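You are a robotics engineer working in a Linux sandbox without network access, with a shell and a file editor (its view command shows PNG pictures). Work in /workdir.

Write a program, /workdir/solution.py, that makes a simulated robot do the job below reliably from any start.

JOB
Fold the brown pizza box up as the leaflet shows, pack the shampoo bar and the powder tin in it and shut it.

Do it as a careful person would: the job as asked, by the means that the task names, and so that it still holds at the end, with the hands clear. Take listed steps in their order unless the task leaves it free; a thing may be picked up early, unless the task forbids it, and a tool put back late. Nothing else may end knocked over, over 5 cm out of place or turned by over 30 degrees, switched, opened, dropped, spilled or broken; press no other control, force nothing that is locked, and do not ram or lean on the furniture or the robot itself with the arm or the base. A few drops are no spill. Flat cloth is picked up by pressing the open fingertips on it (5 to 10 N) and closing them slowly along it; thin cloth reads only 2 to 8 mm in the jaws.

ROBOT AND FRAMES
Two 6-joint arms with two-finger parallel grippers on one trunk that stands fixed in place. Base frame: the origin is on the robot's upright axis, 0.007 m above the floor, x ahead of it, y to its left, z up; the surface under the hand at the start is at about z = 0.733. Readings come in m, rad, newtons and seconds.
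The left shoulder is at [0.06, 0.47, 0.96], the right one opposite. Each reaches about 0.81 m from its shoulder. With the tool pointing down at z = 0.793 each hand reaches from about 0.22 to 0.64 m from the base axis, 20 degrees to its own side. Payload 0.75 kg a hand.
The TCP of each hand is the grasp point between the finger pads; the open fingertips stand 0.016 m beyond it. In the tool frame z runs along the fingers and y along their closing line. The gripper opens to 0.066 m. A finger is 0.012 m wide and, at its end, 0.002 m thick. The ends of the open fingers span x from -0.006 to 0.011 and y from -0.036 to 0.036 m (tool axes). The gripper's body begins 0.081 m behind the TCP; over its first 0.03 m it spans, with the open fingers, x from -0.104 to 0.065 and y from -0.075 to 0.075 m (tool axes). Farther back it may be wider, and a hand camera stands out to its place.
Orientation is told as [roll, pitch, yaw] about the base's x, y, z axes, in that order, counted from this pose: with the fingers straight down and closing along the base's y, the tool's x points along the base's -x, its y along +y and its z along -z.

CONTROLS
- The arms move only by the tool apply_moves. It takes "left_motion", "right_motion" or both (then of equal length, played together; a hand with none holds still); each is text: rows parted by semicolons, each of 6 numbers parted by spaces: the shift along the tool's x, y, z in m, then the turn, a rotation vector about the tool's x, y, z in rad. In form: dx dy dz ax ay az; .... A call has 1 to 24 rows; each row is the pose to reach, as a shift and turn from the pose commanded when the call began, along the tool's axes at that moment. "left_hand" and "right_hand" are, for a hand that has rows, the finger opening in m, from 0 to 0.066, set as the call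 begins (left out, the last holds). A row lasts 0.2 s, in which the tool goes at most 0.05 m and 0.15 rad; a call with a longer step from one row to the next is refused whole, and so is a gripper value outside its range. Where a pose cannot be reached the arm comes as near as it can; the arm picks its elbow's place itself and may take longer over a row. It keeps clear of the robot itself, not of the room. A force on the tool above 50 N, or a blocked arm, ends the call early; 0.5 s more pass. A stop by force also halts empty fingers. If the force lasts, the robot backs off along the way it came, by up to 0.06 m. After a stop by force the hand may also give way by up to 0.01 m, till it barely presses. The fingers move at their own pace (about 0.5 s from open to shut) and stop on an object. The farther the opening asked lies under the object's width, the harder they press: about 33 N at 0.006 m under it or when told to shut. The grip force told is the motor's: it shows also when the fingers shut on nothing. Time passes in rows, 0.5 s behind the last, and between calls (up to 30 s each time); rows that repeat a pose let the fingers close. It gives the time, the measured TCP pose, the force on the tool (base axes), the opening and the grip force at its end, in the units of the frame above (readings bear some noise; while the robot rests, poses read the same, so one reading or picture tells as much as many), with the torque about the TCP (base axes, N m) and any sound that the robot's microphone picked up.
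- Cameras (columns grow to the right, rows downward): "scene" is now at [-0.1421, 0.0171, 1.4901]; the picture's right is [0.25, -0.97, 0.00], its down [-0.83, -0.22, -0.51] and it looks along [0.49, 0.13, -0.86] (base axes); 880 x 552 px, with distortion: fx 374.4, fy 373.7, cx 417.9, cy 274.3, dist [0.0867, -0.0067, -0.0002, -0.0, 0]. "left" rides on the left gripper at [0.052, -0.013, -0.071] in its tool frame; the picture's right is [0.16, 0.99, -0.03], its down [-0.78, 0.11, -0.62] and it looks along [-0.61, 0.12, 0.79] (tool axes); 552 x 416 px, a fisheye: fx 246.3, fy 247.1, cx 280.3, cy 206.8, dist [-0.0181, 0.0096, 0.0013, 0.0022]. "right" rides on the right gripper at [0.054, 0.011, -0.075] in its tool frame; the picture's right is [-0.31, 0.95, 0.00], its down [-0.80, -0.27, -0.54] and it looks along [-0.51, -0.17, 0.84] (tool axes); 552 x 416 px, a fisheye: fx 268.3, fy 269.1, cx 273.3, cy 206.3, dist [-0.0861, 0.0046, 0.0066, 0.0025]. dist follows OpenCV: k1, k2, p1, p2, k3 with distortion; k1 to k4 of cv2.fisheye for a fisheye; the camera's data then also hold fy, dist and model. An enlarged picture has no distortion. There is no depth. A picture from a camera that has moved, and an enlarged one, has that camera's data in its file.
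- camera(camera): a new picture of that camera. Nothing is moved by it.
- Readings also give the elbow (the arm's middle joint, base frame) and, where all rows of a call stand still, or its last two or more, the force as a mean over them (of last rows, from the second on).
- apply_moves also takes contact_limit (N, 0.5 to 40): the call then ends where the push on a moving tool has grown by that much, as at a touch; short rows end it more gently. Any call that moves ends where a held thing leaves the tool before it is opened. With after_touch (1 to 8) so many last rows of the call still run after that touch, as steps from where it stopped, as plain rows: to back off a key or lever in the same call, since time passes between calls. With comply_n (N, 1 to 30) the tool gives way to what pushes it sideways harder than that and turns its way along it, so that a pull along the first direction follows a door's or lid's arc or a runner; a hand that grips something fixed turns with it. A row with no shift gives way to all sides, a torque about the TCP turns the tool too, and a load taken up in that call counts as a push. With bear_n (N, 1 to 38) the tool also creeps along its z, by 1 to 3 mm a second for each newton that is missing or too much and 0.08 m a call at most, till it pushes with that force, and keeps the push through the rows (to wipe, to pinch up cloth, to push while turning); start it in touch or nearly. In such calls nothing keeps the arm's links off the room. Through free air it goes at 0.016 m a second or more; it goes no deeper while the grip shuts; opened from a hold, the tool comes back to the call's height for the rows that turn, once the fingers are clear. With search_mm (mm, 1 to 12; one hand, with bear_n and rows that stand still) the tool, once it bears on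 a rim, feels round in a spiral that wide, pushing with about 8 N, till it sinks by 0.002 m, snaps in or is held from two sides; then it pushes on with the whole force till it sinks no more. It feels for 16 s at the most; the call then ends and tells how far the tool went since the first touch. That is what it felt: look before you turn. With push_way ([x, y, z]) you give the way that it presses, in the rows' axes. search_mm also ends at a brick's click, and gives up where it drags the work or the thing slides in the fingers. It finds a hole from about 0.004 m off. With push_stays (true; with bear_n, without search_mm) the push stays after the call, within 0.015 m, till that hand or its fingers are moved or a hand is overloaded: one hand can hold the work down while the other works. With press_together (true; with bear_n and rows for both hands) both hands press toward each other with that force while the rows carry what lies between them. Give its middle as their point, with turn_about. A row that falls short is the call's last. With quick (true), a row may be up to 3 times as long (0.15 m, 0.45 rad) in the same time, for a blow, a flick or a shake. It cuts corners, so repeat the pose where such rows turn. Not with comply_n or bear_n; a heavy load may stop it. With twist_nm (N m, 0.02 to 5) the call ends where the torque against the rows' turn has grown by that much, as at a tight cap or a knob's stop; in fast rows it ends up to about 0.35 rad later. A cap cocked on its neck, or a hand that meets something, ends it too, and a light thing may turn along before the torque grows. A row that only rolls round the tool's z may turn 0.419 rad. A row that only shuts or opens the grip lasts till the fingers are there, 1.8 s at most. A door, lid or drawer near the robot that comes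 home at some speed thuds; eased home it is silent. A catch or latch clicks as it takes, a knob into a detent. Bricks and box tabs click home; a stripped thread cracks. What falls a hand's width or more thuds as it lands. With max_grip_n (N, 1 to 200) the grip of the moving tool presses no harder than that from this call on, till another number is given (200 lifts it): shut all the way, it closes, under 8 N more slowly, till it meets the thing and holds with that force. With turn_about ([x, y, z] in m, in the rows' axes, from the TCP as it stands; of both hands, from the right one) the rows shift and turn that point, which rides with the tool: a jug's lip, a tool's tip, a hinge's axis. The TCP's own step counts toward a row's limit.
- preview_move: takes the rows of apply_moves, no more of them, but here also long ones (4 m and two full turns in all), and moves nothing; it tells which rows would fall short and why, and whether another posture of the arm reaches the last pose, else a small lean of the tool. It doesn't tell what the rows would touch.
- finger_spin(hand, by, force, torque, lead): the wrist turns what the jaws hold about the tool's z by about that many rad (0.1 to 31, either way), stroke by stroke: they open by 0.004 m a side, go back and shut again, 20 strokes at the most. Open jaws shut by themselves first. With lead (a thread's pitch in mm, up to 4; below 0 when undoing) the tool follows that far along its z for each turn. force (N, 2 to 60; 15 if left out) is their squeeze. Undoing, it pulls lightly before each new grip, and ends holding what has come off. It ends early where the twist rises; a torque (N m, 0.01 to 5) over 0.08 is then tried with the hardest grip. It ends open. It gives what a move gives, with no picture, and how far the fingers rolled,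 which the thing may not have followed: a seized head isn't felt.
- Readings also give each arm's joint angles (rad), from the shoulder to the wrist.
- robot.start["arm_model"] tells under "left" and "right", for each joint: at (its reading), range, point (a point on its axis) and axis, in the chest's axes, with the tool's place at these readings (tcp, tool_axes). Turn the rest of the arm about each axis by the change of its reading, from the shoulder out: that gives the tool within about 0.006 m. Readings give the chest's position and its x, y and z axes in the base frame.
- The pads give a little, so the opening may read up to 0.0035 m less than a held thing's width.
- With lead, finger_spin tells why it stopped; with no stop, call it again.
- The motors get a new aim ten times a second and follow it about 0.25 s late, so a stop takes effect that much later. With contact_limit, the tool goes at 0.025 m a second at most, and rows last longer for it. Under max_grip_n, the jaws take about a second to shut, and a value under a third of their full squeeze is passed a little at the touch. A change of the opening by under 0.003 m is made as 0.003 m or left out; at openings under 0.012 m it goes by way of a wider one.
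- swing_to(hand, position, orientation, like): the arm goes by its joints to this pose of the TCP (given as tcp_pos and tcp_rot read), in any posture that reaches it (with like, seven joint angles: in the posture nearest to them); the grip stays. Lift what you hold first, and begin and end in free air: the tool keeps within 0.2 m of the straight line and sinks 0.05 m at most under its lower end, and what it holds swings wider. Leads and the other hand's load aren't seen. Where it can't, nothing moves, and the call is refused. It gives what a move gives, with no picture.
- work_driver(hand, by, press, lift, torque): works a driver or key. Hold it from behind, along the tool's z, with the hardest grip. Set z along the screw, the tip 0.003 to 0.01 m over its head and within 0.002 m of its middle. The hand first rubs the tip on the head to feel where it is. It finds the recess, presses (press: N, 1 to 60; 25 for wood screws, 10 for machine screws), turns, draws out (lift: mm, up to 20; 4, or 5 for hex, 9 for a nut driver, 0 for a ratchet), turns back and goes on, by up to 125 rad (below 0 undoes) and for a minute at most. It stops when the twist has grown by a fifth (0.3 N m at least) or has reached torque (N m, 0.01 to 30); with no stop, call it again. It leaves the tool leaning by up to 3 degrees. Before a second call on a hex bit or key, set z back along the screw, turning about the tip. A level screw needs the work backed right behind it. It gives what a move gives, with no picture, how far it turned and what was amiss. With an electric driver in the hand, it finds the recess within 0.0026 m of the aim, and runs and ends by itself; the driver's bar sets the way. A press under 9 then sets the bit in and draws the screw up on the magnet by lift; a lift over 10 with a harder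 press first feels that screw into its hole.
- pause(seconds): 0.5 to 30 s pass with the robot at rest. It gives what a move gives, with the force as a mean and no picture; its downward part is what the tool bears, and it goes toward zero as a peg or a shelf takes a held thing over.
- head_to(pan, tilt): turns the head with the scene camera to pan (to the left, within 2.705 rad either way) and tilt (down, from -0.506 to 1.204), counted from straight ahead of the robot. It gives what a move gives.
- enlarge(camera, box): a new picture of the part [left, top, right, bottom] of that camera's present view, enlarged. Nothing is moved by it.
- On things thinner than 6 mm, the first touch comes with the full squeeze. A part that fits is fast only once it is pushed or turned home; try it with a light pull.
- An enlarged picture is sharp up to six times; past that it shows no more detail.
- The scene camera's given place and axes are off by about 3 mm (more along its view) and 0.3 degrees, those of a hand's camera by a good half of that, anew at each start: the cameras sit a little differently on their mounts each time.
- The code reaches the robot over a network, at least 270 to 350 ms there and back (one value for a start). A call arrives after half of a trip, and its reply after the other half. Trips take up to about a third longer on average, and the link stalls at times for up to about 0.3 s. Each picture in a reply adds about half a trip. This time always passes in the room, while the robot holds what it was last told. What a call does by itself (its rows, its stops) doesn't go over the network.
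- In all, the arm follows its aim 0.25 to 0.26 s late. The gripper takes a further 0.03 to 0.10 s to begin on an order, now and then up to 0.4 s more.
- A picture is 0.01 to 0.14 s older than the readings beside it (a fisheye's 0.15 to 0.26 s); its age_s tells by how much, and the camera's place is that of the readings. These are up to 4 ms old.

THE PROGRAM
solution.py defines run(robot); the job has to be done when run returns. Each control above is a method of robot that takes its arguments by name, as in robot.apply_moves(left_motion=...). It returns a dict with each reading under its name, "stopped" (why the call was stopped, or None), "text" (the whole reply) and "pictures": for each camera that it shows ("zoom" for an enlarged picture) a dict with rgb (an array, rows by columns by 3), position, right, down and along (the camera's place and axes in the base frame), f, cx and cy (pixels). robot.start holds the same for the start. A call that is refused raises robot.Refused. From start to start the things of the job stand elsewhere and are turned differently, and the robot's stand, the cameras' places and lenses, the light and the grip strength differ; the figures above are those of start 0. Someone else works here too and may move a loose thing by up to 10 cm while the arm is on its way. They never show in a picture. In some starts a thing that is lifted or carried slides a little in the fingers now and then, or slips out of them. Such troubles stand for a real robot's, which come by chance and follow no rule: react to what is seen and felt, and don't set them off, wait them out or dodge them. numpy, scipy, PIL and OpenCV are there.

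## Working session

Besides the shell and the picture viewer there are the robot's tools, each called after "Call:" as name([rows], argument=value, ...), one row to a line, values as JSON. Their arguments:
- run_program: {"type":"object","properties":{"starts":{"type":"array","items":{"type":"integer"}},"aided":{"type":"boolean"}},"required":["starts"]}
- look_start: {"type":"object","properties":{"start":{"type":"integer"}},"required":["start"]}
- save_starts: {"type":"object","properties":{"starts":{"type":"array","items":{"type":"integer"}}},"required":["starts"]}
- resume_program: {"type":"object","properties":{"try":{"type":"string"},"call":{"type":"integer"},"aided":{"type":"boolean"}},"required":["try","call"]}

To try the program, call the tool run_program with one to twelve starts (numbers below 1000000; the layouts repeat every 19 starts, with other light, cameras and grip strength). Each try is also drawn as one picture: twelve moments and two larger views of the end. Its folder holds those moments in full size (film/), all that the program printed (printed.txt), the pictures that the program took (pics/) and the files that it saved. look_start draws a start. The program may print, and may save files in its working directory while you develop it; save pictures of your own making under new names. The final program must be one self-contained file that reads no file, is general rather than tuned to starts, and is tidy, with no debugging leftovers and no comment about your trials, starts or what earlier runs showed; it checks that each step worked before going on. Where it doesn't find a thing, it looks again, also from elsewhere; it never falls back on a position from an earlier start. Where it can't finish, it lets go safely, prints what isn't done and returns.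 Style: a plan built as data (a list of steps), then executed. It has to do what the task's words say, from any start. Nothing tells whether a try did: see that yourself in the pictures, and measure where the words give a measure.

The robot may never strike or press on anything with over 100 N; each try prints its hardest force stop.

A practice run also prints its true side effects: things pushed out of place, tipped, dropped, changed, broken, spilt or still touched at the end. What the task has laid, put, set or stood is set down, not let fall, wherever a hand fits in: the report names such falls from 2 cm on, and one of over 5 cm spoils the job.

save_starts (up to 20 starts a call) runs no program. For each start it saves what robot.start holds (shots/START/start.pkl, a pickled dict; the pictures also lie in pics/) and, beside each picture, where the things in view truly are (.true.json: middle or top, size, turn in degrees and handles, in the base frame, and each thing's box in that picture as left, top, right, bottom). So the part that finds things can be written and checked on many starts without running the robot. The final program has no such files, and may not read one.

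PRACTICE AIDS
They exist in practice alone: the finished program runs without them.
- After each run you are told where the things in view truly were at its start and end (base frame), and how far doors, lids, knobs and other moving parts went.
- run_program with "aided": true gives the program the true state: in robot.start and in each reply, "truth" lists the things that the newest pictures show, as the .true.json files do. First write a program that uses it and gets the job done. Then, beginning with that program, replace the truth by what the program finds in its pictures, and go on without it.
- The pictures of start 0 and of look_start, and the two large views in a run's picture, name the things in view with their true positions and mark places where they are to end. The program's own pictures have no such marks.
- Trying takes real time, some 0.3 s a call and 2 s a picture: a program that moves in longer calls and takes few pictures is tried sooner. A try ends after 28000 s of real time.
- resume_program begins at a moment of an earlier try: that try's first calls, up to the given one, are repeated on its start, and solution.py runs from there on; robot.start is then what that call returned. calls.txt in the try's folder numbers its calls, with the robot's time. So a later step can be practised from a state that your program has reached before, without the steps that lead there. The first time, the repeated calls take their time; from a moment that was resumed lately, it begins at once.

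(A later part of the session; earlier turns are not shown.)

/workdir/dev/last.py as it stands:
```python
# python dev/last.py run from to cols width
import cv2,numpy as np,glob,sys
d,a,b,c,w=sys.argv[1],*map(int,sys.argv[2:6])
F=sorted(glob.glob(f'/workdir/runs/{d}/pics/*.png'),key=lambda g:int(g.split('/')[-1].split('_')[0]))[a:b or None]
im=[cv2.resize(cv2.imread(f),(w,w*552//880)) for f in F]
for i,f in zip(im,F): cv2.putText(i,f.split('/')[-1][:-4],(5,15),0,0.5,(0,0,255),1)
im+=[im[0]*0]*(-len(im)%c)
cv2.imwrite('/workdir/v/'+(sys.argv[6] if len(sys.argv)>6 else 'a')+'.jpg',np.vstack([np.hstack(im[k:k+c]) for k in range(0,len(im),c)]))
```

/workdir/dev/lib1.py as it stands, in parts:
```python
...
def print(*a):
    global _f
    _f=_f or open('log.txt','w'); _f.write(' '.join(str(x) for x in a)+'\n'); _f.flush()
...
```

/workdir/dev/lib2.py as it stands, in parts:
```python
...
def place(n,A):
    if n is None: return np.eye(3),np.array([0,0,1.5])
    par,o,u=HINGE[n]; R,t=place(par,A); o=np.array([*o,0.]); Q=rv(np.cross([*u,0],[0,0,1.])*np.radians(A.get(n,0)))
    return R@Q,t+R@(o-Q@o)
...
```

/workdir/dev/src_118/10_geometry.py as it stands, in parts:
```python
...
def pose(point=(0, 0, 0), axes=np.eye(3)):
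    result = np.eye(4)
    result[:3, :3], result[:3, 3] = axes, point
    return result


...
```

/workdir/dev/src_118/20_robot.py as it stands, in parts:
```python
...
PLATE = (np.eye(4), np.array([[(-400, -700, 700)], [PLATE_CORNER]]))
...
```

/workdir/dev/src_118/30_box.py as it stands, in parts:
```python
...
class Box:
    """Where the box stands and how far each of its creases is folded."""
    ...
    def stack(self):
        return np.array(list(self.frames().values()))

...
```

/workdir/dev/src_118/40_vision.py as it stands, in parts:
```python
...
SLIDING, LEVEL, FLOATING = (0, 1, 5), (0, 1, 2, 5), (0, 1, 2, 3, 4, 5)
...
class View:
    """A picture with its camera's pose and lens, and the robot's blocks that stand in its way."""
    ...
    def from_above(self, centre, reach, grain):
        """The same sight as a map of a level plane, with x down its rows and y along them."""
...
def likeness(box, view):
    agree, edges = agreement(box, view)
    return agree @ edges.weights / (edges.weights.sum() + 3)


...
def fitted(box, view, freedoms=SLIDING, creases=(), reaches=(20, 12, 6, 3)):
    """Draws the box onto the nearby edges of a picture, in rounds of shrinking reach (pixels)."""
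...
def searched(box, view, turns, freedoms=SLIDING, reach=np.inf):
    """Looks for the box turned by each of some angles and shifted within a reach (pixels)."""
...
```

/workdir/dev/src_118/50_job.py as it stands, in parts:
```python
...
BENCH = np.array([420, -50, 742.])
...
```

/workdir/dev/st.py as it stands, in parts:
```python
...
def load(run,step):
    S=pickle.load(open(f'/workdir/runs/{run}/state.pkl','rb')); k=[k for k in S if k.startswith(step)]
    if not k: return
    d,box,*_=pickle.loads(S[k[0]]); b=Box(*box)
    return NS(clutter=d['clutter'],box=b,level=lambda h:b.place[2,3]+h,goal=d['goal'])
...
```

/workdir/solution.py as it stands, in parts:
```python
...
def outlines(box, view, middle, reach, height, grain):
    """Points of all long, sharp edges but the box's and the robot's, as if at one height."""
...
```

View /workdir/v/a.jpg

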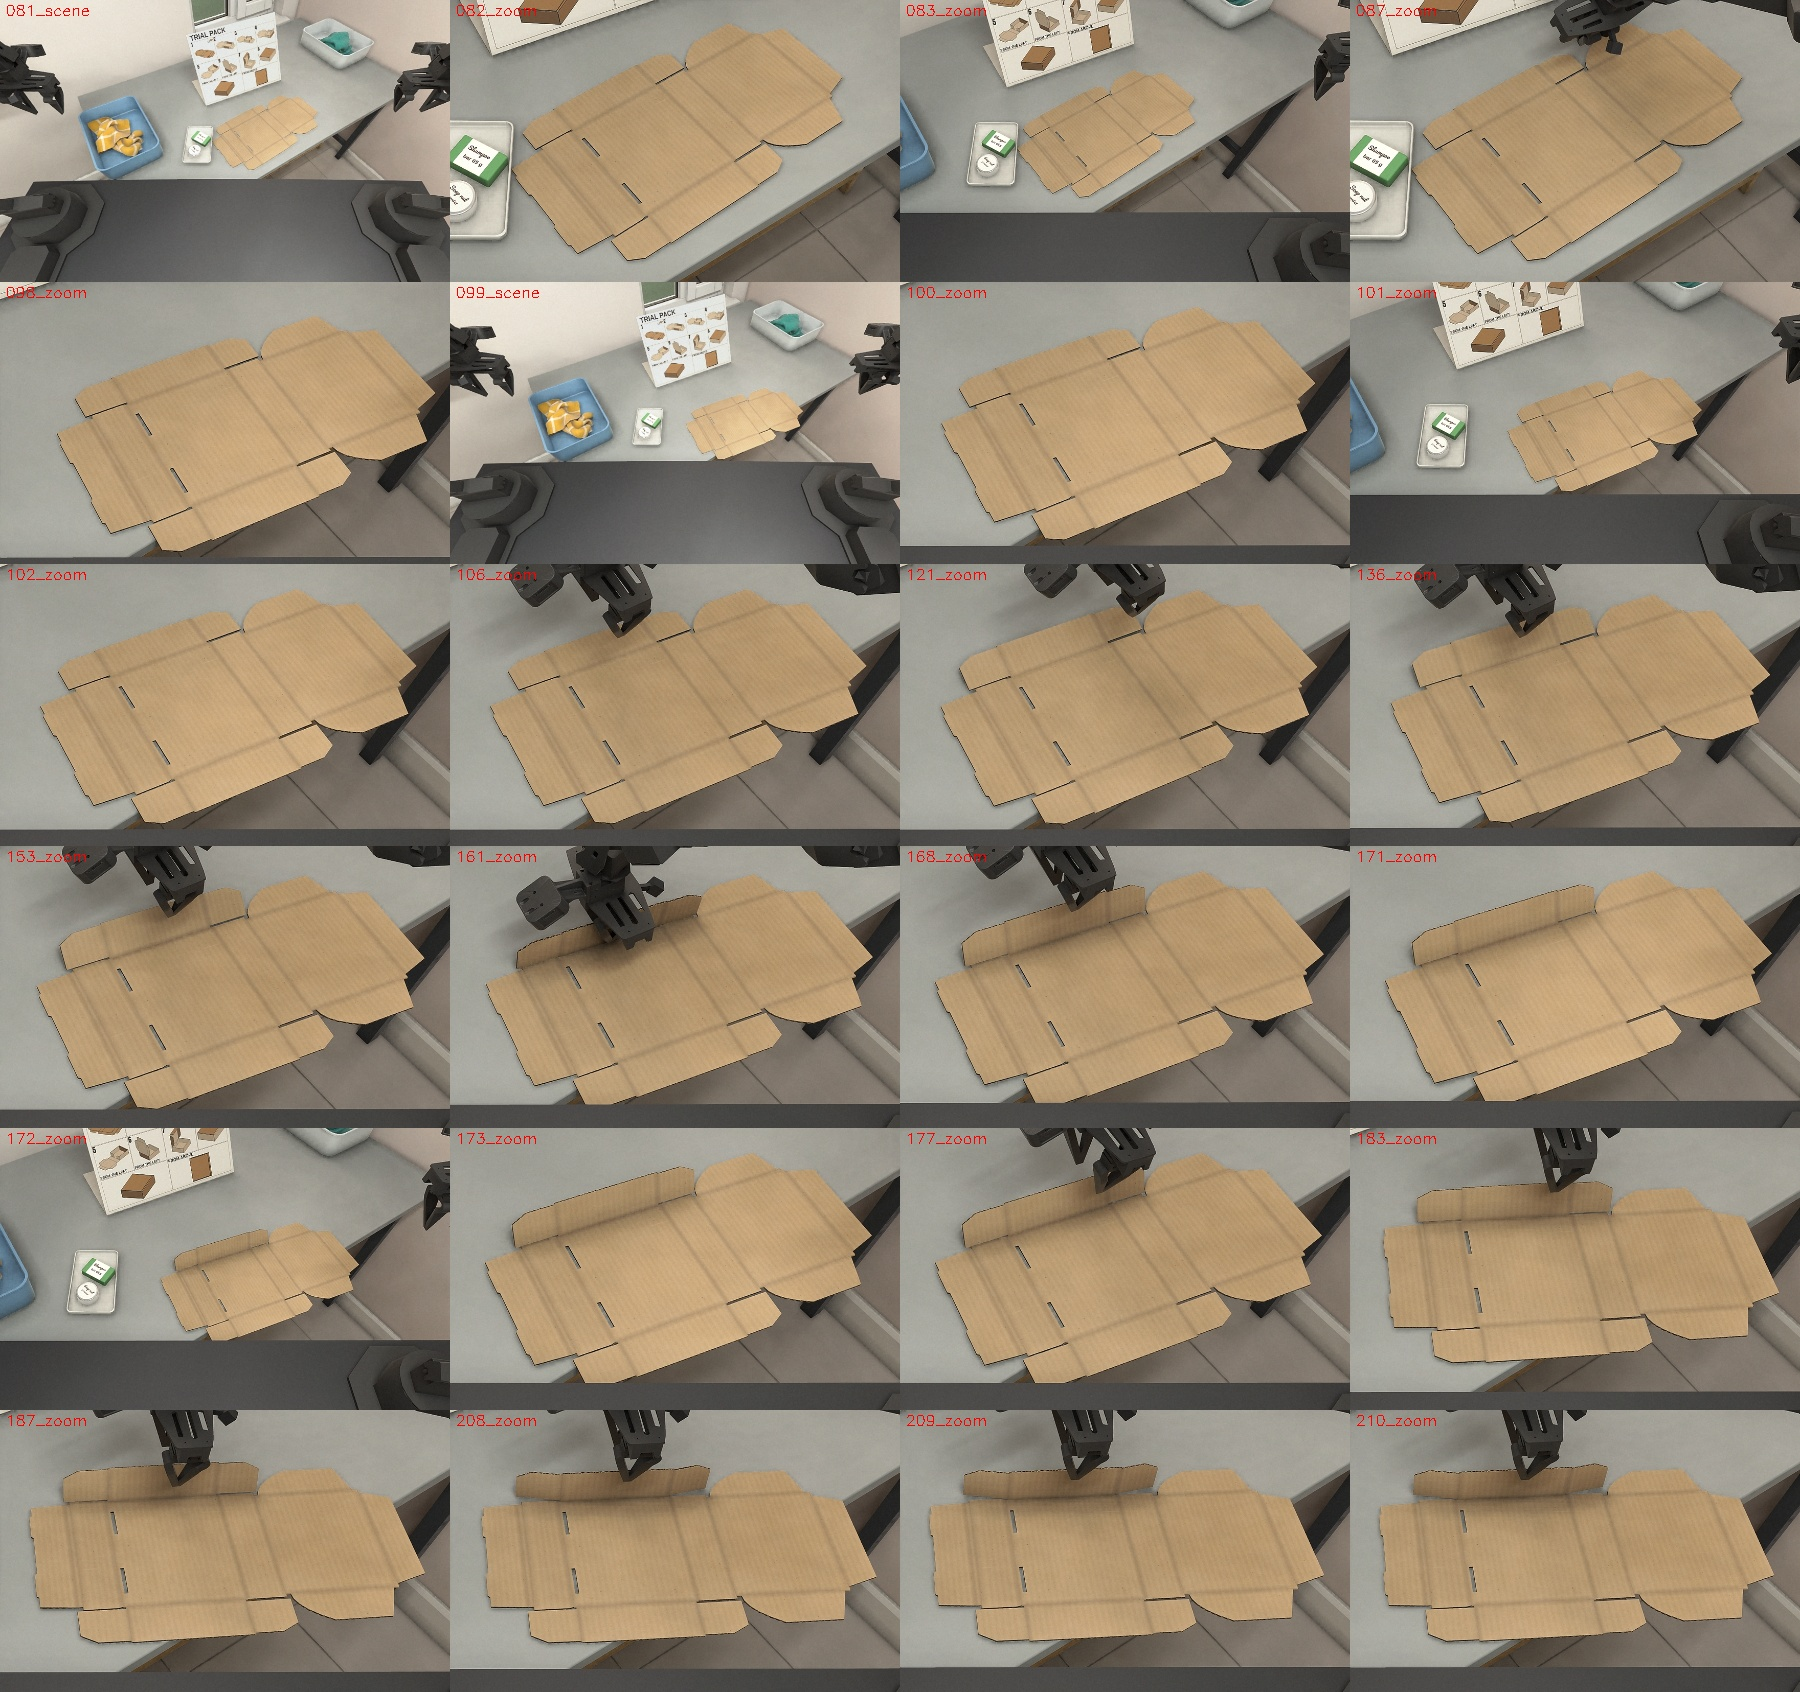

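```bash
cd /workdir && python dev/last.py 118_start217 24 48 4 450 && cat src/40_vision.py | sed -n 150,217p
```

```text
        return box.moved(box.place @ nudge(motion)).folded(angles)

    def misses(numbers):
        pixels = view.project(changed(numbers).edge_points(edges.chosen, edges.flat))
        return np.r_[np.sum((pixels - targets) * edges.normals, axis=1) * edges.weights,
                     0.03 * numbers]

    start = np.zeros(len(freedoms) + len(creases))
    return changed(least_squares(misses, start, loss='cauchy', f_scale=slack, max_nfev=15).x)


def fitted(box, view, freedoms=SLIDING, creases=(), reaches=(20, 12, 6, 3)):
    """Draws the box onto the nearby edges of a picture, in rounds of shrinking reach (pixels)."""
    for reach in reaches:
        edges = visible_edges(box, view)
        offsets = np.linspace(-reach, reach, 49)
        drop = brown_drop(view, edges, offsets) * (1 - 0.3 * (offsets / max(reach, 12)) ** 2)
        best = offsets[drop.argmax(axis=1)]
        found = (drop.max(axis=1) > 0.035) & (np.abs(best) < reach)
        edges = Edges(*(part[found] for part in edges))
        targets = edges.pixels + (best[found, None] + EDGE_BLEED) * edges.normals
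        box = pulled(box, view, edges, targets, freedoms, creases, reach / 5)
    return box


def searched(box, view, turns, freedoms=SLIDING, reach=np.inf):
    """Looks for the box turned by each of some angles and shifted within a reach (pixels)."""
    slope = -np.dstack(np.gradient(blurred(view.brown, 2))[::-1])
    slope /= np.linalg.norm(slope, axis=2, keepdims=True) + 0.015
    margin = np.int32(np.minimum(view.size // 2, reach))
    slope = np.pad(slope, [(margin[1],) * 2, (margin[0],) * 2, (0, 0)])
    trials = []
    for angle in turns:
        turned = box.moved(box.at((0, 0, 0), turn(angle * Z)))
        edges = visible_edges(turned, view)
        stencil = np.zeros((*view.brown.shape, 2), np.float32)
        stencil[tuple(np.int32(edges.pixels.round()).T[::-1])] = edges.normals
        _, score, _, spot = cv2.minMaxLoc(cv2.matchTemplate(slope, stencil, cv2.TM_CCORR))
        trials.append((score, turned, edges, spot - margin))
    _, turned, edges, shift = max(trials, key=lambda trial: trial[0])
    return pulled(turned, view, edges, edges.pixels + shift, freedoms, (), 1000)


def merit(box, view):
    return support(box, view, 0.7) + cover(box, view) / 25


def scanned(box, view, crease, low, high):
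    """The box with one crease at the angle, within limits, that suits the picture best."""
    def plausibility(trial):
        return merit(trial, view) - min(abs(trial.angles[crease] - box.angles[crease]), 40) / 20

    angles = np.arange(low, high + 1, 1 if crease in ('back wall', 'lid', 'roll') else 2)
    return max(box, *(box.folded({crease: angle}) for angle in angles), key=plausibility)


def measured(box, view, freedoms, ranges):
    """The box with some creases scanned, then refined unless that suits the picture much worse."""
    for crease, limits in ranges.items():
        box = scanned(box, view, crease, *limits)
    refined = fitted(box, view, freedoms, list(ranges), (6, 3))
    for crease in ranges:
        unrefined = refined.folded({crease: box.angles[crease]})
        if merit(unrefined, view) > merit(refined, view) + 20:
            refined = unrefined
    return refined
```

View /workdir/v/a.jpg

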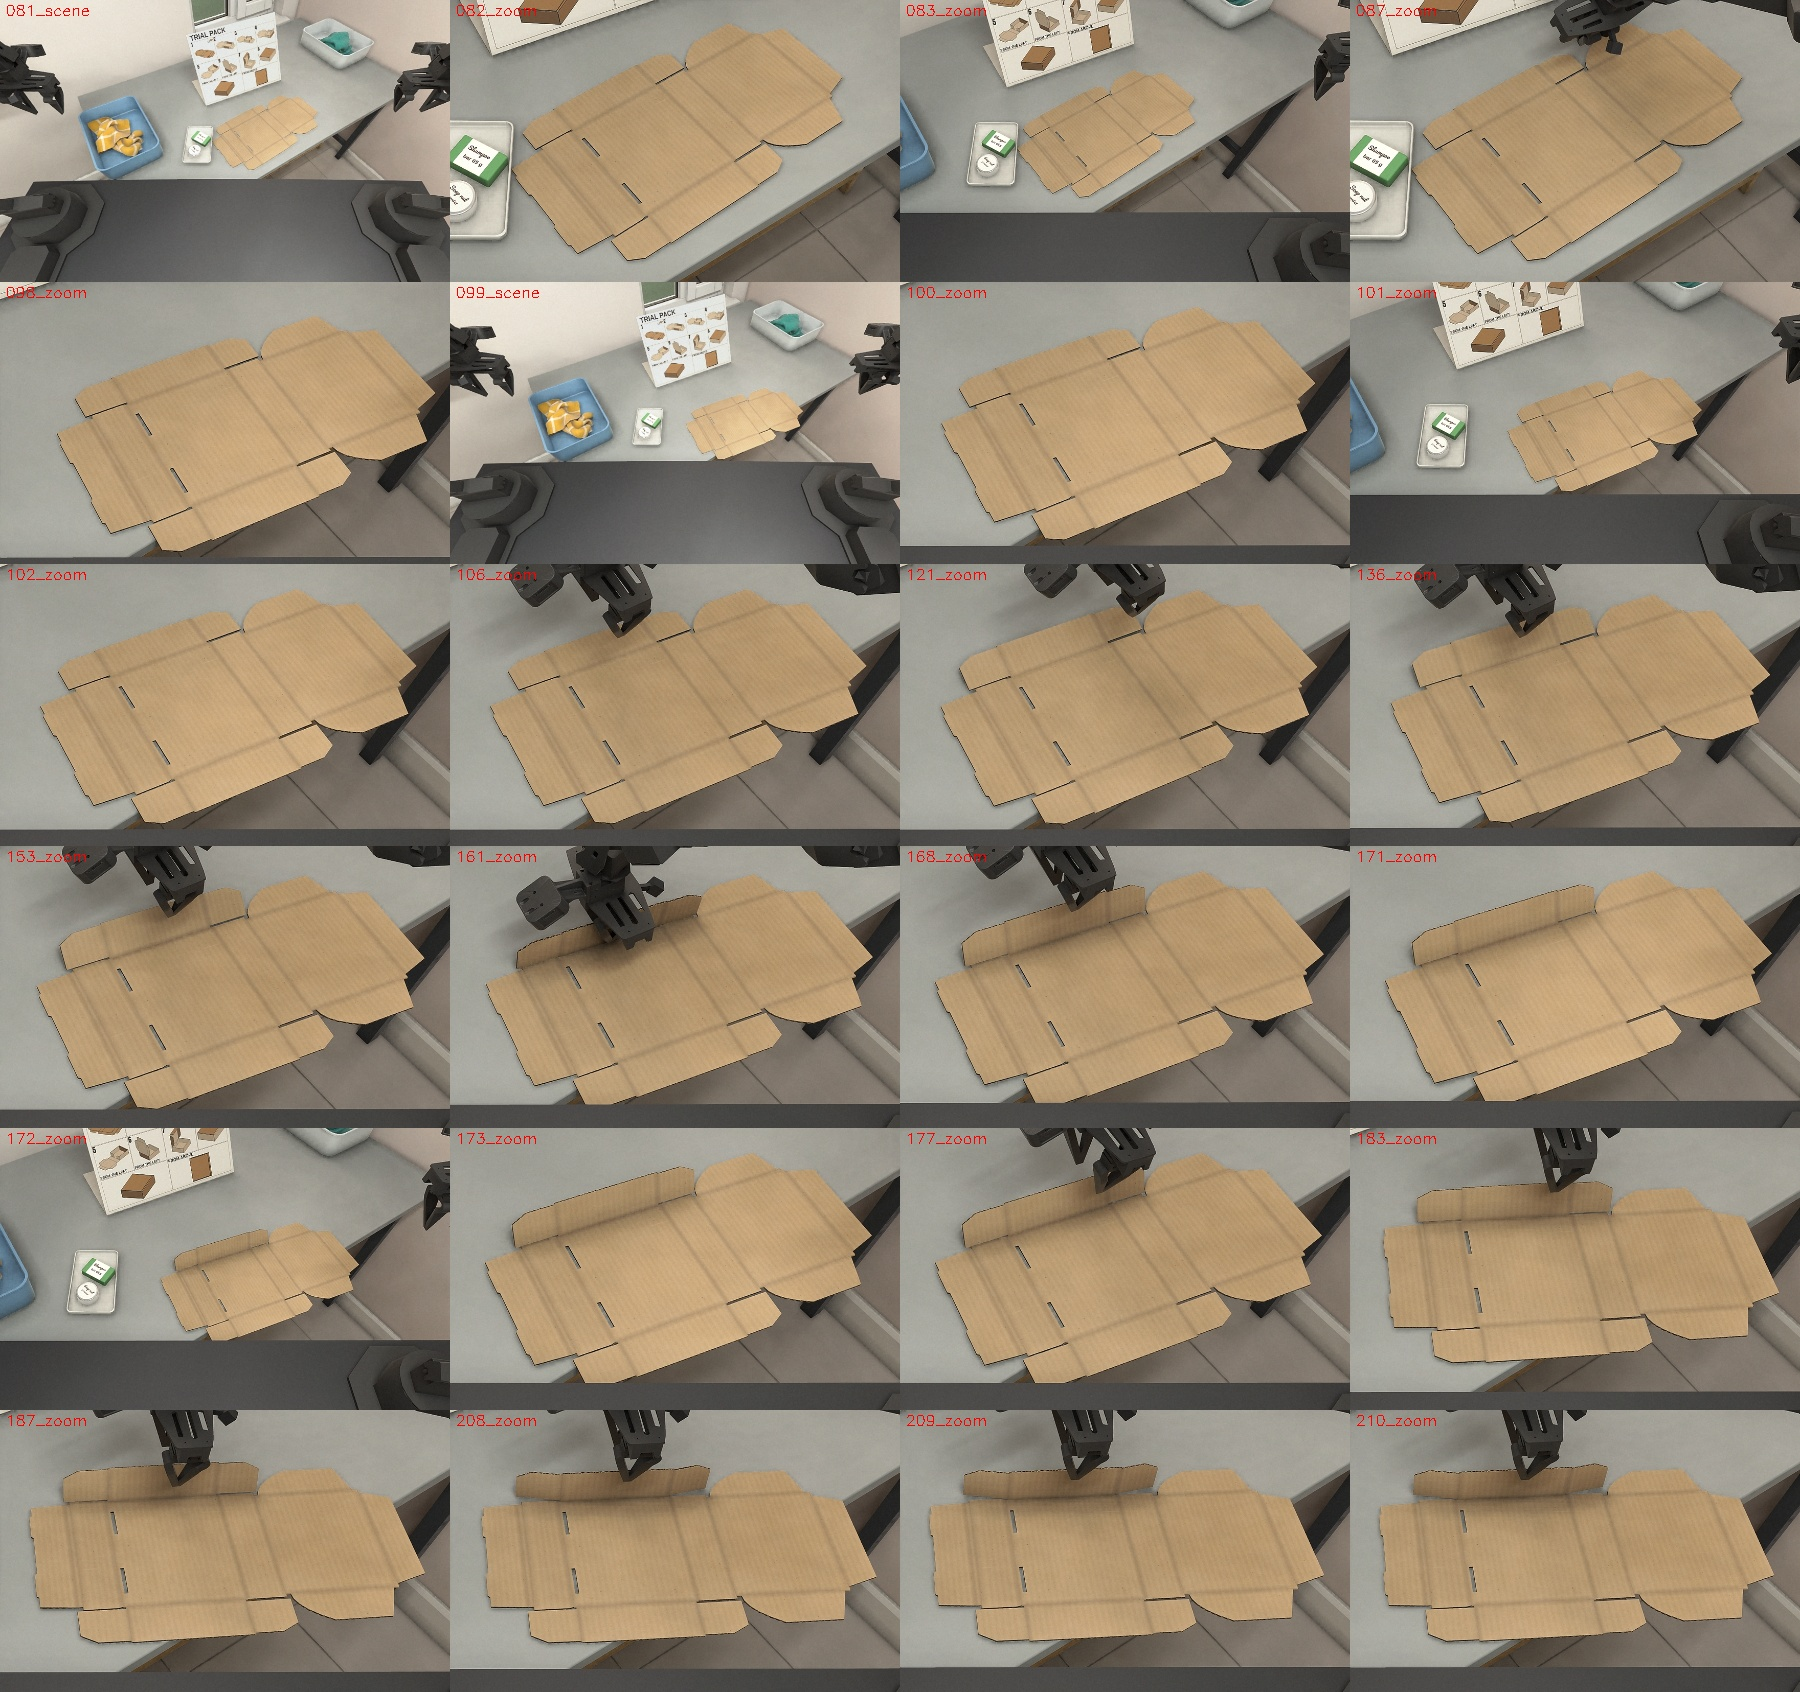

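```bash
cd /workdir && cat src/45_goods_vision.py; sed -n 1,75p src/40_vision.py; ls shots | wc -l; ls shots | sort -n | tr '\n' ' '; ls dev; cat mk.py
```

```text
# ---------------------------------------------------------------------------- seeing the goods
# The finders search a map of the bench that reaches so far (x, y) around a point on the table.

Thing = namedtuple('Thing', 'place size')
GOODS_TOP, TRAY_RIM = 24, 12
TRAY_SIZES = ((174, 212), (100, 124))


def map_of(view, middle, reach, height, grain=1):
    """The logarithm of the colours on a level above the table."""
    return np.log(view.from_above(middle + height * Z, reach, grain).rgb + 15)


def find_bar(view, middle, reach):
    """The bar lies where both its top and its bottom fall within the green silhouette."""
    silhouettes = []
    for height in (GOODS_TOP, 6):
        red, green, blue = cv2.split(blurred(map_of(view, middle, reach, height), 1))
        tint = green - np.maximum(red, blue)
        _, strongest, _, peak = cv2.minMaxLoc(blurred(tint, 3))
        contrast = strongest - np.percentile(tint, 75)
        cells = np.argwhere(tint > strongest - min(contrast / 2, 0.16))
        cells = cells[np.linalg.norm(cells - peak[::-1], axis=1) < 105]
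        if contrast < 0.13 or len(cells) < 300:
            return None
        silhouettes.append(cv2.convexHull(np.float32(cells - reach)))
    area, footprint = cv2.intersectConvexConvex(*silhouettes)
    if area < 2000:
        return None
    centre, (length, width), angle = cv2.minAreaRect(footprint)
    if length < width:
        length, width, angle = width, length, angle + 90
    if 56 < length < 88 and 36 < width < 61:
        return Thing(pose(middle + (*centre, 0), turn(angle * Z)), np.array([length, width]) + 3)
    return None


def find_tin(view, middle, reach):
    """The tin is the most perfect circle of about its size."""
    along_x, along_y = np.gradient(blurred(map_of(view, middle, reach, GOODS_TOP).mean(axis=2), 0.7))
    slope = along_x + 1j * along_y
    trend = slope ** 2 / (np.abs(slope) ** 2 + 0.012 ** 2)
    spokes = np.add.outer(np.arange(-32, 33), 1j * np.arange(-32, 33))
    trials = []
    for radius in np.arange(19, 31):
        ring = np.clip(1.3 - np.abs(np.abs(spokes) - radius), 0, 1)
        stencil = ring * np.exp(-2j * np.angle(spokes)) / ring.sum()
        _, roundness, _, (y, x) = cv2.minMaxLoc(fftconvolve(trend, stencil, mode='same').real)
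        trials.append((roundness, x - reach[0], y - reach[1], 0))
    roundness, *offset = max(trials)
    return Thing(pose(middle + offset), np.array([59, 59])) if roundness > 0.62 else None


def veiled(box, view, points, level):
    """Which points of a level plane show behind the box or right beside it."""
    card = cKDTree(view.onto_level(box.outline(), level))
    return (card.query(points)[0] < 14) | np.isfinite(box.first_hit(view.eye, points))


def outlines(box, view, middle, reach, height, grain):
    """Points of all long, sharp edges but the box's and the robot's, as if at one height."""
    light = map_of(view, middle, reach, height, grain).mean(axis=2)
    sharp = np.abs(blurred(light, 0.8) - blurred(light, 1.8)) > 0.02
    cells = np.argwhere(sharp)
    points = middle + np.insert(cells * grain - reach, 2, height, axis=1)
    foreign = ~veiled(box, view, points, middle[2] + height) & view.shows(points - 14 * X)
    sharp[tuple(cells.T)] = foreign
    _, labels, stats, _ = cv2.connectedComponentsWithStats(
        cv2.morphologyEx(np.uint8(sharp), cv2.MORPH_CLOSE, np.ones((3, 3))))
    return points[foreign & (stats[labels[tuple(cells.T)], cv2.CC_STAT_AREA] > 120)]


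def find_tray(points, middle):
    """The rectangle of a tray's size around a place that takes in most of the outline points."""
    trials, marks = [], np.arange(-180, 181, 2)
    gaps = marks - marks[:, None]
    for angle in range(0, 180, 2):
        local = (points - middle) @ turn(angle * Z)
        pairs = []
        for axis, (least, most) in enumerate(TRAY_SIZES):
            across = local[np.abs(local[:, 1 - axis]) < 60, axis]
            counts = np.sqrt(np.sum(np.abs(across - marks[:, None]) < 3, axis=1))
            fits = (least <= gaps) & (gaps <= most) & (marks > 20) & (marks[:, None] < -20)
            _, count, _, ends = cv2.minMaxLoc((counts + counts[:, None]) * fits)
            pairs.append((count, marks[list(ends)].mean(), np.ptp(marks[list(ends)])))
        counts, centre, size = np.transpose(pairs)
        trials.append((counts.sum(), Thing(pose(middle, turn(angle * Z)) @ pose((*centre, 0)), size)))
    return max(trials, key=lambda trial: trial[0])[1]


# ------------------------------------------------------------------------------ seeing the box

EDGE_BLEED = 0.55
SLIDING, LEVEL, FLOATING = (0, 1, 5), (0, 1, 2, 5), (0, 1, 2, 3, 4, 5)

Edges = namedtuple('Edges', 'chosen flat pixels normals weights cuts')


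def sample(image, pixels):
    return map_coordinates(image, [pixels[..., 1], pixels[..., 0]], order=1, mode='nearest')


def blurred(image, sigma):
    return cv2.GaussianBlur(image, (0, 0), sigma)


class View:
    """A picture with its camera's pose and lens, and the robot's blocks that stand in its way."""

    def __init__(self, rgb, place, lens, screens=()):
        self.rgb, self.place, self.lens, self.screens = np.float32(rgb), place, lens, screens
        self.eye, self.size = place[:3, 3], np.array(rgb.shape[1::-1])
        flute = np.ones((1 + 2 * int(lens['f'] / 650),) * 2)
        red, _, blue = cv2.split(blurred(cv2.morphologyEx(self.rgb, cv2.MORPH_OPEN, flute), 0.7))
        cast = np.percentile((red / (blue + 1))[red >= 0.5 * np.percentile(red, 90)], 25)
        self.brown = (red - cast * blue) / (blurred(cv2.dilate(red, np.ones((13, 13))), 4) + 25)
        lit = np.float32(red > 0.45 * np.percentile(red, 90))
        self.card = np.clip(4 * self.brown / np.percentile(self.brown, 92) - 2, -lit, 1)

    def moved(self, place, screens):
        """The same camera at another place, to tell what it would have in sight."""
        other = copy.copy(self)
        other.place, other.eye, other.screens = place, place[:3, 3], screens
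        return other

    def project(self, points):
        x, y, z = np.moveaxis(carry(inverse(self.place), points), -1, 0)
        radius, k = np.hypot(x, y) + 1e-9, self.lens.get('dist', (0, 0))
        if self.lens.get('model') == 'fisheye':
            slant = np.arctan2(radius, z)
        else:
            slant, k = radius / np.maximum(z, 1), k[:2]
        scale = slant * np.polyval([*k[::-1], 1], slant ** 2) / radius
        return np.stack([self.lens['cx'] + self.lens['f'] * scale * x,
                         self.lens['cy'] + self.lens.get('fy', self.lens['f']) * scale * y], -1)

    def onto_level(self, points, height):
        """Where the lines of sight through some points meet a level plane."""
        rays = points - self.eye
        return self.eye + rays * (height - self.eye[2]) / rays[..., 2:]

    def shows(self, points):
        """Which points lie within the picture and not behind the robot."""
        pixels = self.project(points)
        seen = ((pixels > 5) & (pixels < self.size - 6)).all(axis=1)
        if self.lens.get('model') == 'fisheye':
            seen &= np.linalg.norm(pixels - self.size / 2, axis=1) < 0.48 * self.size[0]
        for place, corners in self.screens:
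            eye = carry(inverse(place), self.eye)
            shares = (corners - eye)[:, None] / (carry(inverse(place), points) - eye + 1e-9)[:, None]
            enter, leave = shares.min(axis=0).max(axis=2), shares.max(axis=0).min(axis=2)
            seen &= ~((0 < enter) & (enter < np.minimum(leave, 1))).any(axis=1)
        return seen

    def from_above(self, centre, reach, grain):
        """The same sight as a map of a level plane, with x down its rows and y along them."""
        counts = np.int32(np.array(reach) / grain)
        grid = np.mgrid[-counts[0]:counts[0] + 1, -counts[1]:counts[1] + 1, :1][..., 0]
        pixels = np.float32(self.project(centre + grain * np.moveaxis(grid, 0, -1)))
        drop = self.eye - centre
        smooth = blurred(self.rgb, 0.35 * grain * self.lens['f'] / np.linalg.norm(drop))
        rgb = cv2.remap(smooth, pixels, None, cv2.INTER_LINEAR, borderMode=cv2.BORDER_REPLICATE)
        row, column = counts + drop[:2] / grain
        lens = {'f': drop[2] / grain, 'cx': column, 'cy': row}
        return View(rgb, pose(self.eye, np.stack([Y, X, -Z], axis=1)), lens, self.screens)
78
0 1 2 3 4 5 6 7 8 9 10 11 12 13 14 15 16 17 18 19 20 21 22 23 24 25 26 27 28 29 30 31 32 33 34 35 36 37 38 39 40 41 42 43 44 45 46 47 48 49 50 51 52 53 54 55 56 57 58 59 60 61 62 63 64 65 66 67 68 69 70 71 72 73 74 75 76 77 cal0.py
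cal1.py
cal2.py
cl.py
cl2.py
cr.py
dry.py
dry2.py
e1.py
e10.py
e11.py
e12.py
e13.py
e14.py
e15.py
e16.py
e17.py
e18.py
e19.py
e2.py
e20.py
e21.py
e22.py
e23.py
e24.py
e25.py
e26.py
e27.py
e28.py
e29.py
e3.py
e30.py
e31.py
e32.py
e33.py
e34.py
e35.py
e36.py
e37.py
e38.py
e39.py
e4.py
e40.py
e41.py
e42.py
e5.py
e6.py
e7.py
e8.py
e9.py
ends.py
ff.py
final_093.py
final_116.py
final_118.py
fm.py
gt.py
id.py
id2.py
id3.py
jump.py
last.py
lay.py
lf.py
lib0.py
lib1.py
lib2.py
lk.py
pic.py
pl.py
pry.py
pry2.py
pt.py
redo.py
rl.py
sc.py
sh.py
sh2.py
sh3.py
sh4.py
src_067
src_068
src_077
src_084
src_085
src_092
src_093
src_116
src_118
st.py
st2.py
st3.py
t1.py
t2.py
t_rel.py
tail.py
vt.py
wg.sh
wi.py
x1.py
x_chaos.py
x_lock.py
x_lock2.py
x_prev.py
x_pry.py
x_snap.py
# python mk.py [until=..] [try=045_start4,045_start5 first=.. as=..] [extra=file]
import sys,glob,pickle
A=dict(a.split('=',1) for a in sys.argv[1:]); s=''.join(open(f).read() for f in sorted(glob.glob('/workdir/src/*.py'))); st={}
if 'final' not in A:
    for t in A['try'].split(',') if 'try' in A else []:
        t,_,own=t.partition(':')
        S=pickle.load(open(f"/workdir/runs/{t}/state.pkl",'rb')); first=[k for k in S if k.startswith(own or A['first'])][0]; b=pickle.loads(S[first])
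        print(t,'resume at call',b[5]); st[round(b[3]['time_s'],1)]=(A.get('as',first),S[first])
    s+=open('/workdir/dev/tail.py').read()+(open(A['extra']).read() if 'extra' in A else '')+f"\nUNTIL={A.get('until')!r}\nSAVED={st!r}\n"+(f"PLAN=[s._replace(tries={A['tries']}) for s in PLAN]\n" if 'tries' in A else '')
open('/workdir/solution.py','w').write(s); compile(s,'s','exec')
```

```bash
cd /workdir && cat src/10_geometry.py | sed -n 1,123p; ls runs | wc -l; cat runs/118_start217/pics/083_zoom.json; ls shots/0 shots/0/pics; python -c "
import json
d=json.load(open('shots/0/pics/000_scene.true.json'))
print(json.dumps(d)[:2500])"
```

```text
"""Folds the pizza box, packs the shampoo bar and the powder tin in it and shuts it.

Lengths are in mm, forces in N and angles in degrees; only the arms' joint angles are in rad.
A pose is a 4 x 4 matrix. The job is the list PLAN at the end, which run() works through.
"""
import contextlib
import copy
import itertools
import re
from collections import ChainMap, namedtuple

import cv2
import numpy as np
from scipy.ndimage import map_coordinates
from scipy.optimize import least_squares
from scipy.signal import fftconvolve
from scipy.spatial import cKDTree
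from scipy.spatial.transform import Rotation


class Trouble(Exception):
    """The step in hand cannot go on as planned."""


# ------------------------------------------------------------------------------------ geometry

X, Y, Z = np.eye(3)


def sin(angle):
    return np.sin(np.radians(angle))


def cos(angle):
    return np.cos(np.radians(angle))


def unit(vector):
    return vector / np.maximum(np.linalg.norm(vector, axis=-1, keepdims=True), 1e-9)


def heading(vector):
    return np.degrees(np.arctan2(vector[1], vector[0]))


def turn(vector):
    """The rotation matrix of a rotation vector."""
    return cv2.Rodrigues(np.radians(np.asarray(vector, float)))[0]


def turn_of(axes):
    """The rotation vector of a rotation matrix or a pose."""
    return Rotation.from_matrix(axes[:3, :3]).as_rotvec(degrees=True)


def pose(point=(0, 0, 0), axes=np.eye(3)):
    result = np.eye(4)
    result[:3, :3], result[:3, 3] = axes, point
    return result


def inverse(place):
    return pose(-place[:3, :3].T @ place[:3, 3], place[:3, :3].T)


def carry(place, points):
    """Points given in a pose's own axes, in the axes that the pose is given in."""
    return np.asarray(points, float) @ place[:3, :3].T + place[:3, 3]


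def swung(point, vector):
    """The motion that turns things about a point."""
    return pose(point, turn(vector)) @ pose(-np.asarray(point, float))


def shifted(place, by):
    return pose(by) @ place


def with_axes(place, other):
    return pose(place[:3, 3], other[:3, :3])


def nudge(numbers):
    """The pose of three shifts and a rotation vector."""
    return pose(numbers[:3], turn(numbers[3:6]))


def difference(start, end):
    """The shift and rotation vector from one pose to another, in the axes of the first."""
    change = inverse(start) @ end
    return np.r_[change[:3, 3], turn_of(change)]


def subdivided(paths, stride, swivel, least=1):
    """Paths of equal length, cut into steps that are short enough in all of them."""
    result = [[] for _ in paths]
    for index in range(len(paths[0]) - 1):
        changes = np.array([difference(path[index], path[index + 1]) for path in paths])
        sizes = np.linalg.norm(changes.reshape(-1, 2, 3), axis=2) / (stride, swivel)
        count = max(least, int(np.ceil(sizes.max())))
        for rows, path, change in zip(result, paths, changes):
            rows += [path[index] @ nudge(change * k / count) for k in range(1, count + 1)]
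    return result


def upright(toward_x, toward_y, spin):
    """Axes of a hand whose body leans toward +x and +y; at spin 0 it closes along y."""
    return turn(-toward_y * X) @ turn(toward_x * Y) @ turn(spin * Z) @ np.diag([-1., 1, -1])


def leaning(azimuth, lean, spin=0):
    """Axes of a hand whose body leans toward an azimuth; at spin 0 its camera is underneath."""
    return turn(azimuth * Z) @ upright(lean, 0, spin + 180)


def pointing(along, closing):
    """Axes of a hand from the way of its fingers and their closing line."""
    along = unit(np.asarray(along, float))
    closing = unit(closing - along * np.dot(closing, along))
    return np.stack([np.cross(closing, along), closing, along], axis=1)


287
{"position": [-0.1343, -0.0001, 1.4964], "right": [-0.0009, -1.0, 0.0], "down": [-0.8134, 0.0008, -0.5817], "along": [0.5817, -0.0005, -0.8134], "f": 729.9, "cx": 285.7, "cy": 281.1, "age_s": 0.025}shots/0:
pics
start.pkl

shots/0/pics:
000_left.json
000_left.png
000_left.true.json
000_right.json
000_right.png
000_right.true.json
000_scene.json
000_scene.png
000_scene.true.json
{"time_s": 0.0, "things": [{"name": "brown pizza box", "centre": [0.433, -0.114, 0.735], "size": [0.163, 0.153, 0.003], "yaw": 138.0, "tilt": 0, "foot_top_z": [0.733, 0.736], "box": [484, 209, 580, 285]}, {"name": "shampoo bar", "centre": [0.553, 0.135, 0.748], "size": [0.067, 0.044, 0.021], "yaw": -179.0, "tilt": 0, "foot_top_z": [0.737, 0.758], "box": [431, 174, 451, 200]}, {"name": "brown pizza box inside", "top": [0.432, -0.115, 0.736], "size": [0.136, 0.116], "yaw": 138.0}, {"name": "powder tin", "centre": [0.465, 0.15, 0.747], "size": [0.058, 0.058, 0.02], "yaw": 108.0, "tilt": 0, "foot_top_z": [0.737, 0.757], "box": [417, 200, 440, 222]}, {"name": "brown pizza box back wall", "centre":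 [0.366, -0.189, 0.735], "moves": "turns", "axis": [-0.75, 0.66, 0.0], "pivot": [0.382, -0.171, 0.735], "now": -0.0, "shut_open": [90.0, 0.0], "box": [527, 251, 595, 301]}, {"name": "brown pizza box lid", "centre": [0.303, -0.261, 0.735], "moves": "turns", "axis": [-0.75, 0.66, 0.0], "pivot": [0.35, -0.207, 0.735], "now": 0.0, "shut_open": [90.0, 0.0], "box": [544, 266, 646, 343]}, {"name": "brown pizza box left back ear", "centre": [0.445, -0.258, 0.735], "handles": [[0.424, -0.267, 0.735]], "moves": "turns", "axis": [-0.75, 0.66, 0.0], "pivot": [0.464, -0.239, 0.735], "now": 0.0, "shut_open": [90.0, 0.0], "box": [579, 242, 607, 266]}, {"name": "brown pizza box right front ear", "centre": [0.422, 0.033, 0.735], "handles": [[0.44, 0.047, 0.735]], "moves": "turns", "axis": [0.75, -0.66, 0.0], "pivot": [0.402, 0.012, 0.735], "now": -0.0, "shut_open": [90.0, 0.0], "box": [459, 225, 484, 248]}, {"name": "brown pizza box right back ear", "centre": [0.287, -0.119, 0.735], "handles": [[0.277, -0.137, 0.735]], "moves": "turns", "axis": [-0.75, 0.66, 0.0], "pivot": [0.305, -0.098, 0.735], "now": 0.0, "shut_open": [90.0, 0.0], "box": [511, 284, 542, 311]}, {"name": "brown pizza box left lid wing", "centre": [0.372, -0.326, 0.735], "handles": [[0.375, -0.343, 0.735]], "moves": "turns", "axis": [-0.66, -0.75, 0.0], "pivot": [0.36, -0.312, 0.735], "now": 0.0, "shut_open": [90.0, 0.0], "box": [596, 267, 650, 311]}, {"name": "brown pizza box right lid wing", "centre": [0.229, -0.2, 0.735], "handles": [[0.212, -0.199, 0.735]], "moves": "turns", "axis": [0.66, 0.75, 0.0], "pivot": [0.245, -0.21, 0.735], "now": 0.0, "shut_open": [90.0, 0.0], "box": [542, 302, 578, 335]}, {"name": "brown pizza box right side", "centre": [0.354, -0.043, 0.735], "moves": "turns", "axis": [0.66, 0.75, 0.0],
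```

```bash
cd /workdir && cat dev/cl2.py | head -60; cat dev/st3.py | head -50; grep -n "def clutter" -A12 dev/src_093/60_fold.py; nproc; ls runs | sed 's/_start/ /' | awk '{a[$1]=a[$1]" "$2} END{for(k in a) if (k+0>=84) print k, a[k]}' | sort
```

```text
__name__='x'
exec(open('/workdir/dev/cl.py').read())
def arm(n):
    a=Arm.__new__(Arm); a.name=n; a.sense=1 if n=='right' else -1; a.shoulder=SHOULDERS[n]; return a
R,Lf=arm('right'),arm('left')
def fore(a,place,other,opening):
    lines=a.chain(a.joints_for(place))[0]; e,w=lines[2,1],lines[3,1]
    P,I=cloud(other,opening); t=np.clip((P-e)@(w-e)/300**2,0,1); d=np.linalg.norm(P-e-t[:,None]*(w-e),axis=1); i=d.argmin()
    return round(float(d[i])),int(I[i]),round(t[i]*300)
# python dev/st3.py starts stands : plan views (x up, y left) with clutter and the blank at each stand
__name__='x'; exec(open('/workdir/dev/lk.py').read())
ims=[]; COL=[(255,0,0),(0,160,0),(255,0,255),(0,200,255),(0,0,0)]
for s in eval(sys.argv[1]+','):
    run=[r for r in ('077','068','067') if glob.glob(f'/workdir/runs/{r}_start{s}/views.pkl')][0]+f'_start{s}'
    v,V=getview(run,24); b=Box(*V[2])
    class J: box=b; clutter=np.empty((0,3)); close_up_around=lambda s,*a,**k:v; level=lambda s,h:b.place[2,3]
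    j=J(); j.clutter=clutter(j); c=np.array([420,-250,b.place[2,3]]); R=np.array([280,440]); o=''
    im=np.ascontiguousarray(np.uint8(np.clip(v.from_above(c,R,2).rgb[::-1,::-1,::-1],0,255))); P=lambda p:np.int32((R+c[:2]-np.atleast_2d(p)[:,:2])[:,::-1]/2)
    for u in P(j.clutter): cv2.circle(im,tuple(u),1,(0,0,255),-1)
    for n,col in zip(sys.argv[2].split(','),COL):
        st=globals()[n+'_STAND']; p=stand_place(j,st); d=5*misfit(j,st._replace(tolerance=(1e9,)*3),p)**.5
        o+=f' ({p[0,3]:.0f},{p[1,3]:.0f},{heading(p[:,0]):.0f})d{d:.0f}'
        for k,pan in PANELS.items():
            if n in('SIDE','FLAT') or k in('base','lid','back wall','flap','far wing','near wing'): cv2.polylines(im,[P(carry(p,np.insert(pan.outline,2,0,axis=1)))],True,col,1)
    cv2.putText(im,str(s),(4,18),0,.6,(0,255,0),2); ims.append(im); print(s,o)
sheet(ims,min(len(ims),4 if len(ims)>6 else 3),440)
16:def clutter(job):
17-    """Points on the outlines of all else that is on the bench, and of the bench itself.
18-
19-    Those that the box has come to hide are kept from the last look.
20-    """
21-    middle, reach = np.array([440, -180, job.level(0)]), np.array([201, 480])
22-    view = job.close_up_around(middle, reach)
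23-    return np.vstack([outlines(job.box, view, middle, reach, 0, 3),
24-                      job.clutter[veiled(job.box, view, job.clutter, middle[2])]])
25-
26-
27-def misfit(job, stand, place):
28-    """How far a pose is from a stand, and how deep it takes box and hands into the clutter."""
2
084  1 11 12 15 19 24 29 32 36 37 8 9
087  38 40 41 44 45 47 52 54 58 74 75 76
088  47
089  40
090  41
091  40
092  42 43 46 48 49 50 51 53 55 60 64 77
093  100 101 102 103 104 105 106 107 108 109 110 111
094  105 109 110 112 113 114 115 116 117 118
095  112 115 119 120 121 122 123 124 125 126
096  115
097  110
098  114
099  115
100  114
101  115 126 127 128 129 130 132 133 135 136
102  129
103  112 115 129 132 133 134 135 136
104  115 121 125 132 133 135 136
105  133
106  133
107  133
108  136
109  133
110  136
111  115 125 132 133 135 136
112  115
113  135
114  115
115  135
116  202 203 204 205 206 207 208 209 210 211 212 213
117  208
118  205 208 214 215 216 217 218 219 220 221 222 223
```

```bash
cd /workdir && cat > dev/edge.py <<'E'
# first-look clutter and blank pose of every start -> dev/first.pkl
import glob,json,pickle,sys,cv2
from multiprocessing import Pool
exec(''.join(open(f).read() for f in sorted(glob.glob('/workdir/src/*.py'))))
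def load(f):
    j=json.load(open(f[:-4]+'.json')); rgb=cv2.imread(f)[...,::-1]
    ax=np.stack([j[k] for k in('right','down','along')],1)
    return View(rgb,pose(np.array(j['position'])*1000,Rotation.from_matrix(ax).as_matrix()),j,[PLATE])
def one(d):
    F=sorted(glob.glob(d+'/pics/*_zoom.png'),key=lambda g:int(g.split('/')[-1].split('_')[0]))
    F=[f for f in F if int(f.split('/')[-1].split('_')[0])>60 and json.load(open(f[:-4]+'.json'))['f']<820]
    if not F or not glob.glob(d+'/pics/01?_right.png'): return None
    v=load(F[0]); b=Box(pose(BENCH)); plan=v.from_above(BENCH,(400,800),4)
    for t in (range(-180,181,4),(-2,0,2)): b=searched(b,plan,t,reach=200)
    b=fitted(b,v,reaches=(8,5,3,2)); b=fitted(b,v,LEVEL,reaches=(5,3,2))
    m=np.array([440,-180,b.place[2,3]])
    return F[0],b.place,outlines(b,v,m,np.array([201,480]),0,3),likeness(b,v)
if __name__=='__main__':
    D={}
    for d in sorted(glob.glob('/workdir/runs/*_start*')):
        n=int(d.split('/')[-1][:3])
        if n>=67 and glob.glob(d+'/pics/01?_right.png') and len(glob.glob(d+'/pics/0[56]?_left.png'))>3: D[int(d.split('start')[-1])]=d
    with Pool(2) as p: R=dict(zip(D,p.map(one,D.values())))
    R={k:v for k,v in R.items() if v}
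    pickle.dump(R,open('/workdir/dev/first.pkl','wb')); print(len(R),sorted(R)); print([(k,round(v[3],2)) for k,v in R.items() if v[3]<.8])
E
time python dev/edge.py
```

```text
108 [0, 1, 2, 3, 4, 5, 6, 7, 8, 9, 10, 11, 12, 13, 14, 15, 16, 17, 18, 19, 24, 28, 29, 32, 36, 37, 38, 40, 41, 42, 43, 44, 45, 46, 47, 48, 49, 50, 51, 52, 53, 54, 55, 58, 60, 64, 74, 75, 76, 77, 100, 101, 102, 103, 104, 105, 106, 107, 108, 109, 110, 111, 112, 113, 114, 115, 116, 117, 118, 119, 120, 121, 122, 123, 124, 125, 126, 127, 128, 129, 130, 132, 133, 134, 135, 136, 202, 203, 204, 205, 206, 207, 208, 209, 210, 211, 212, 213, 214, 215, 216, 217, 218, 219, 220, 221, 222, 223]
[]
real	1m20.337s
user	2m23.544s
sys	0m0.799s
```

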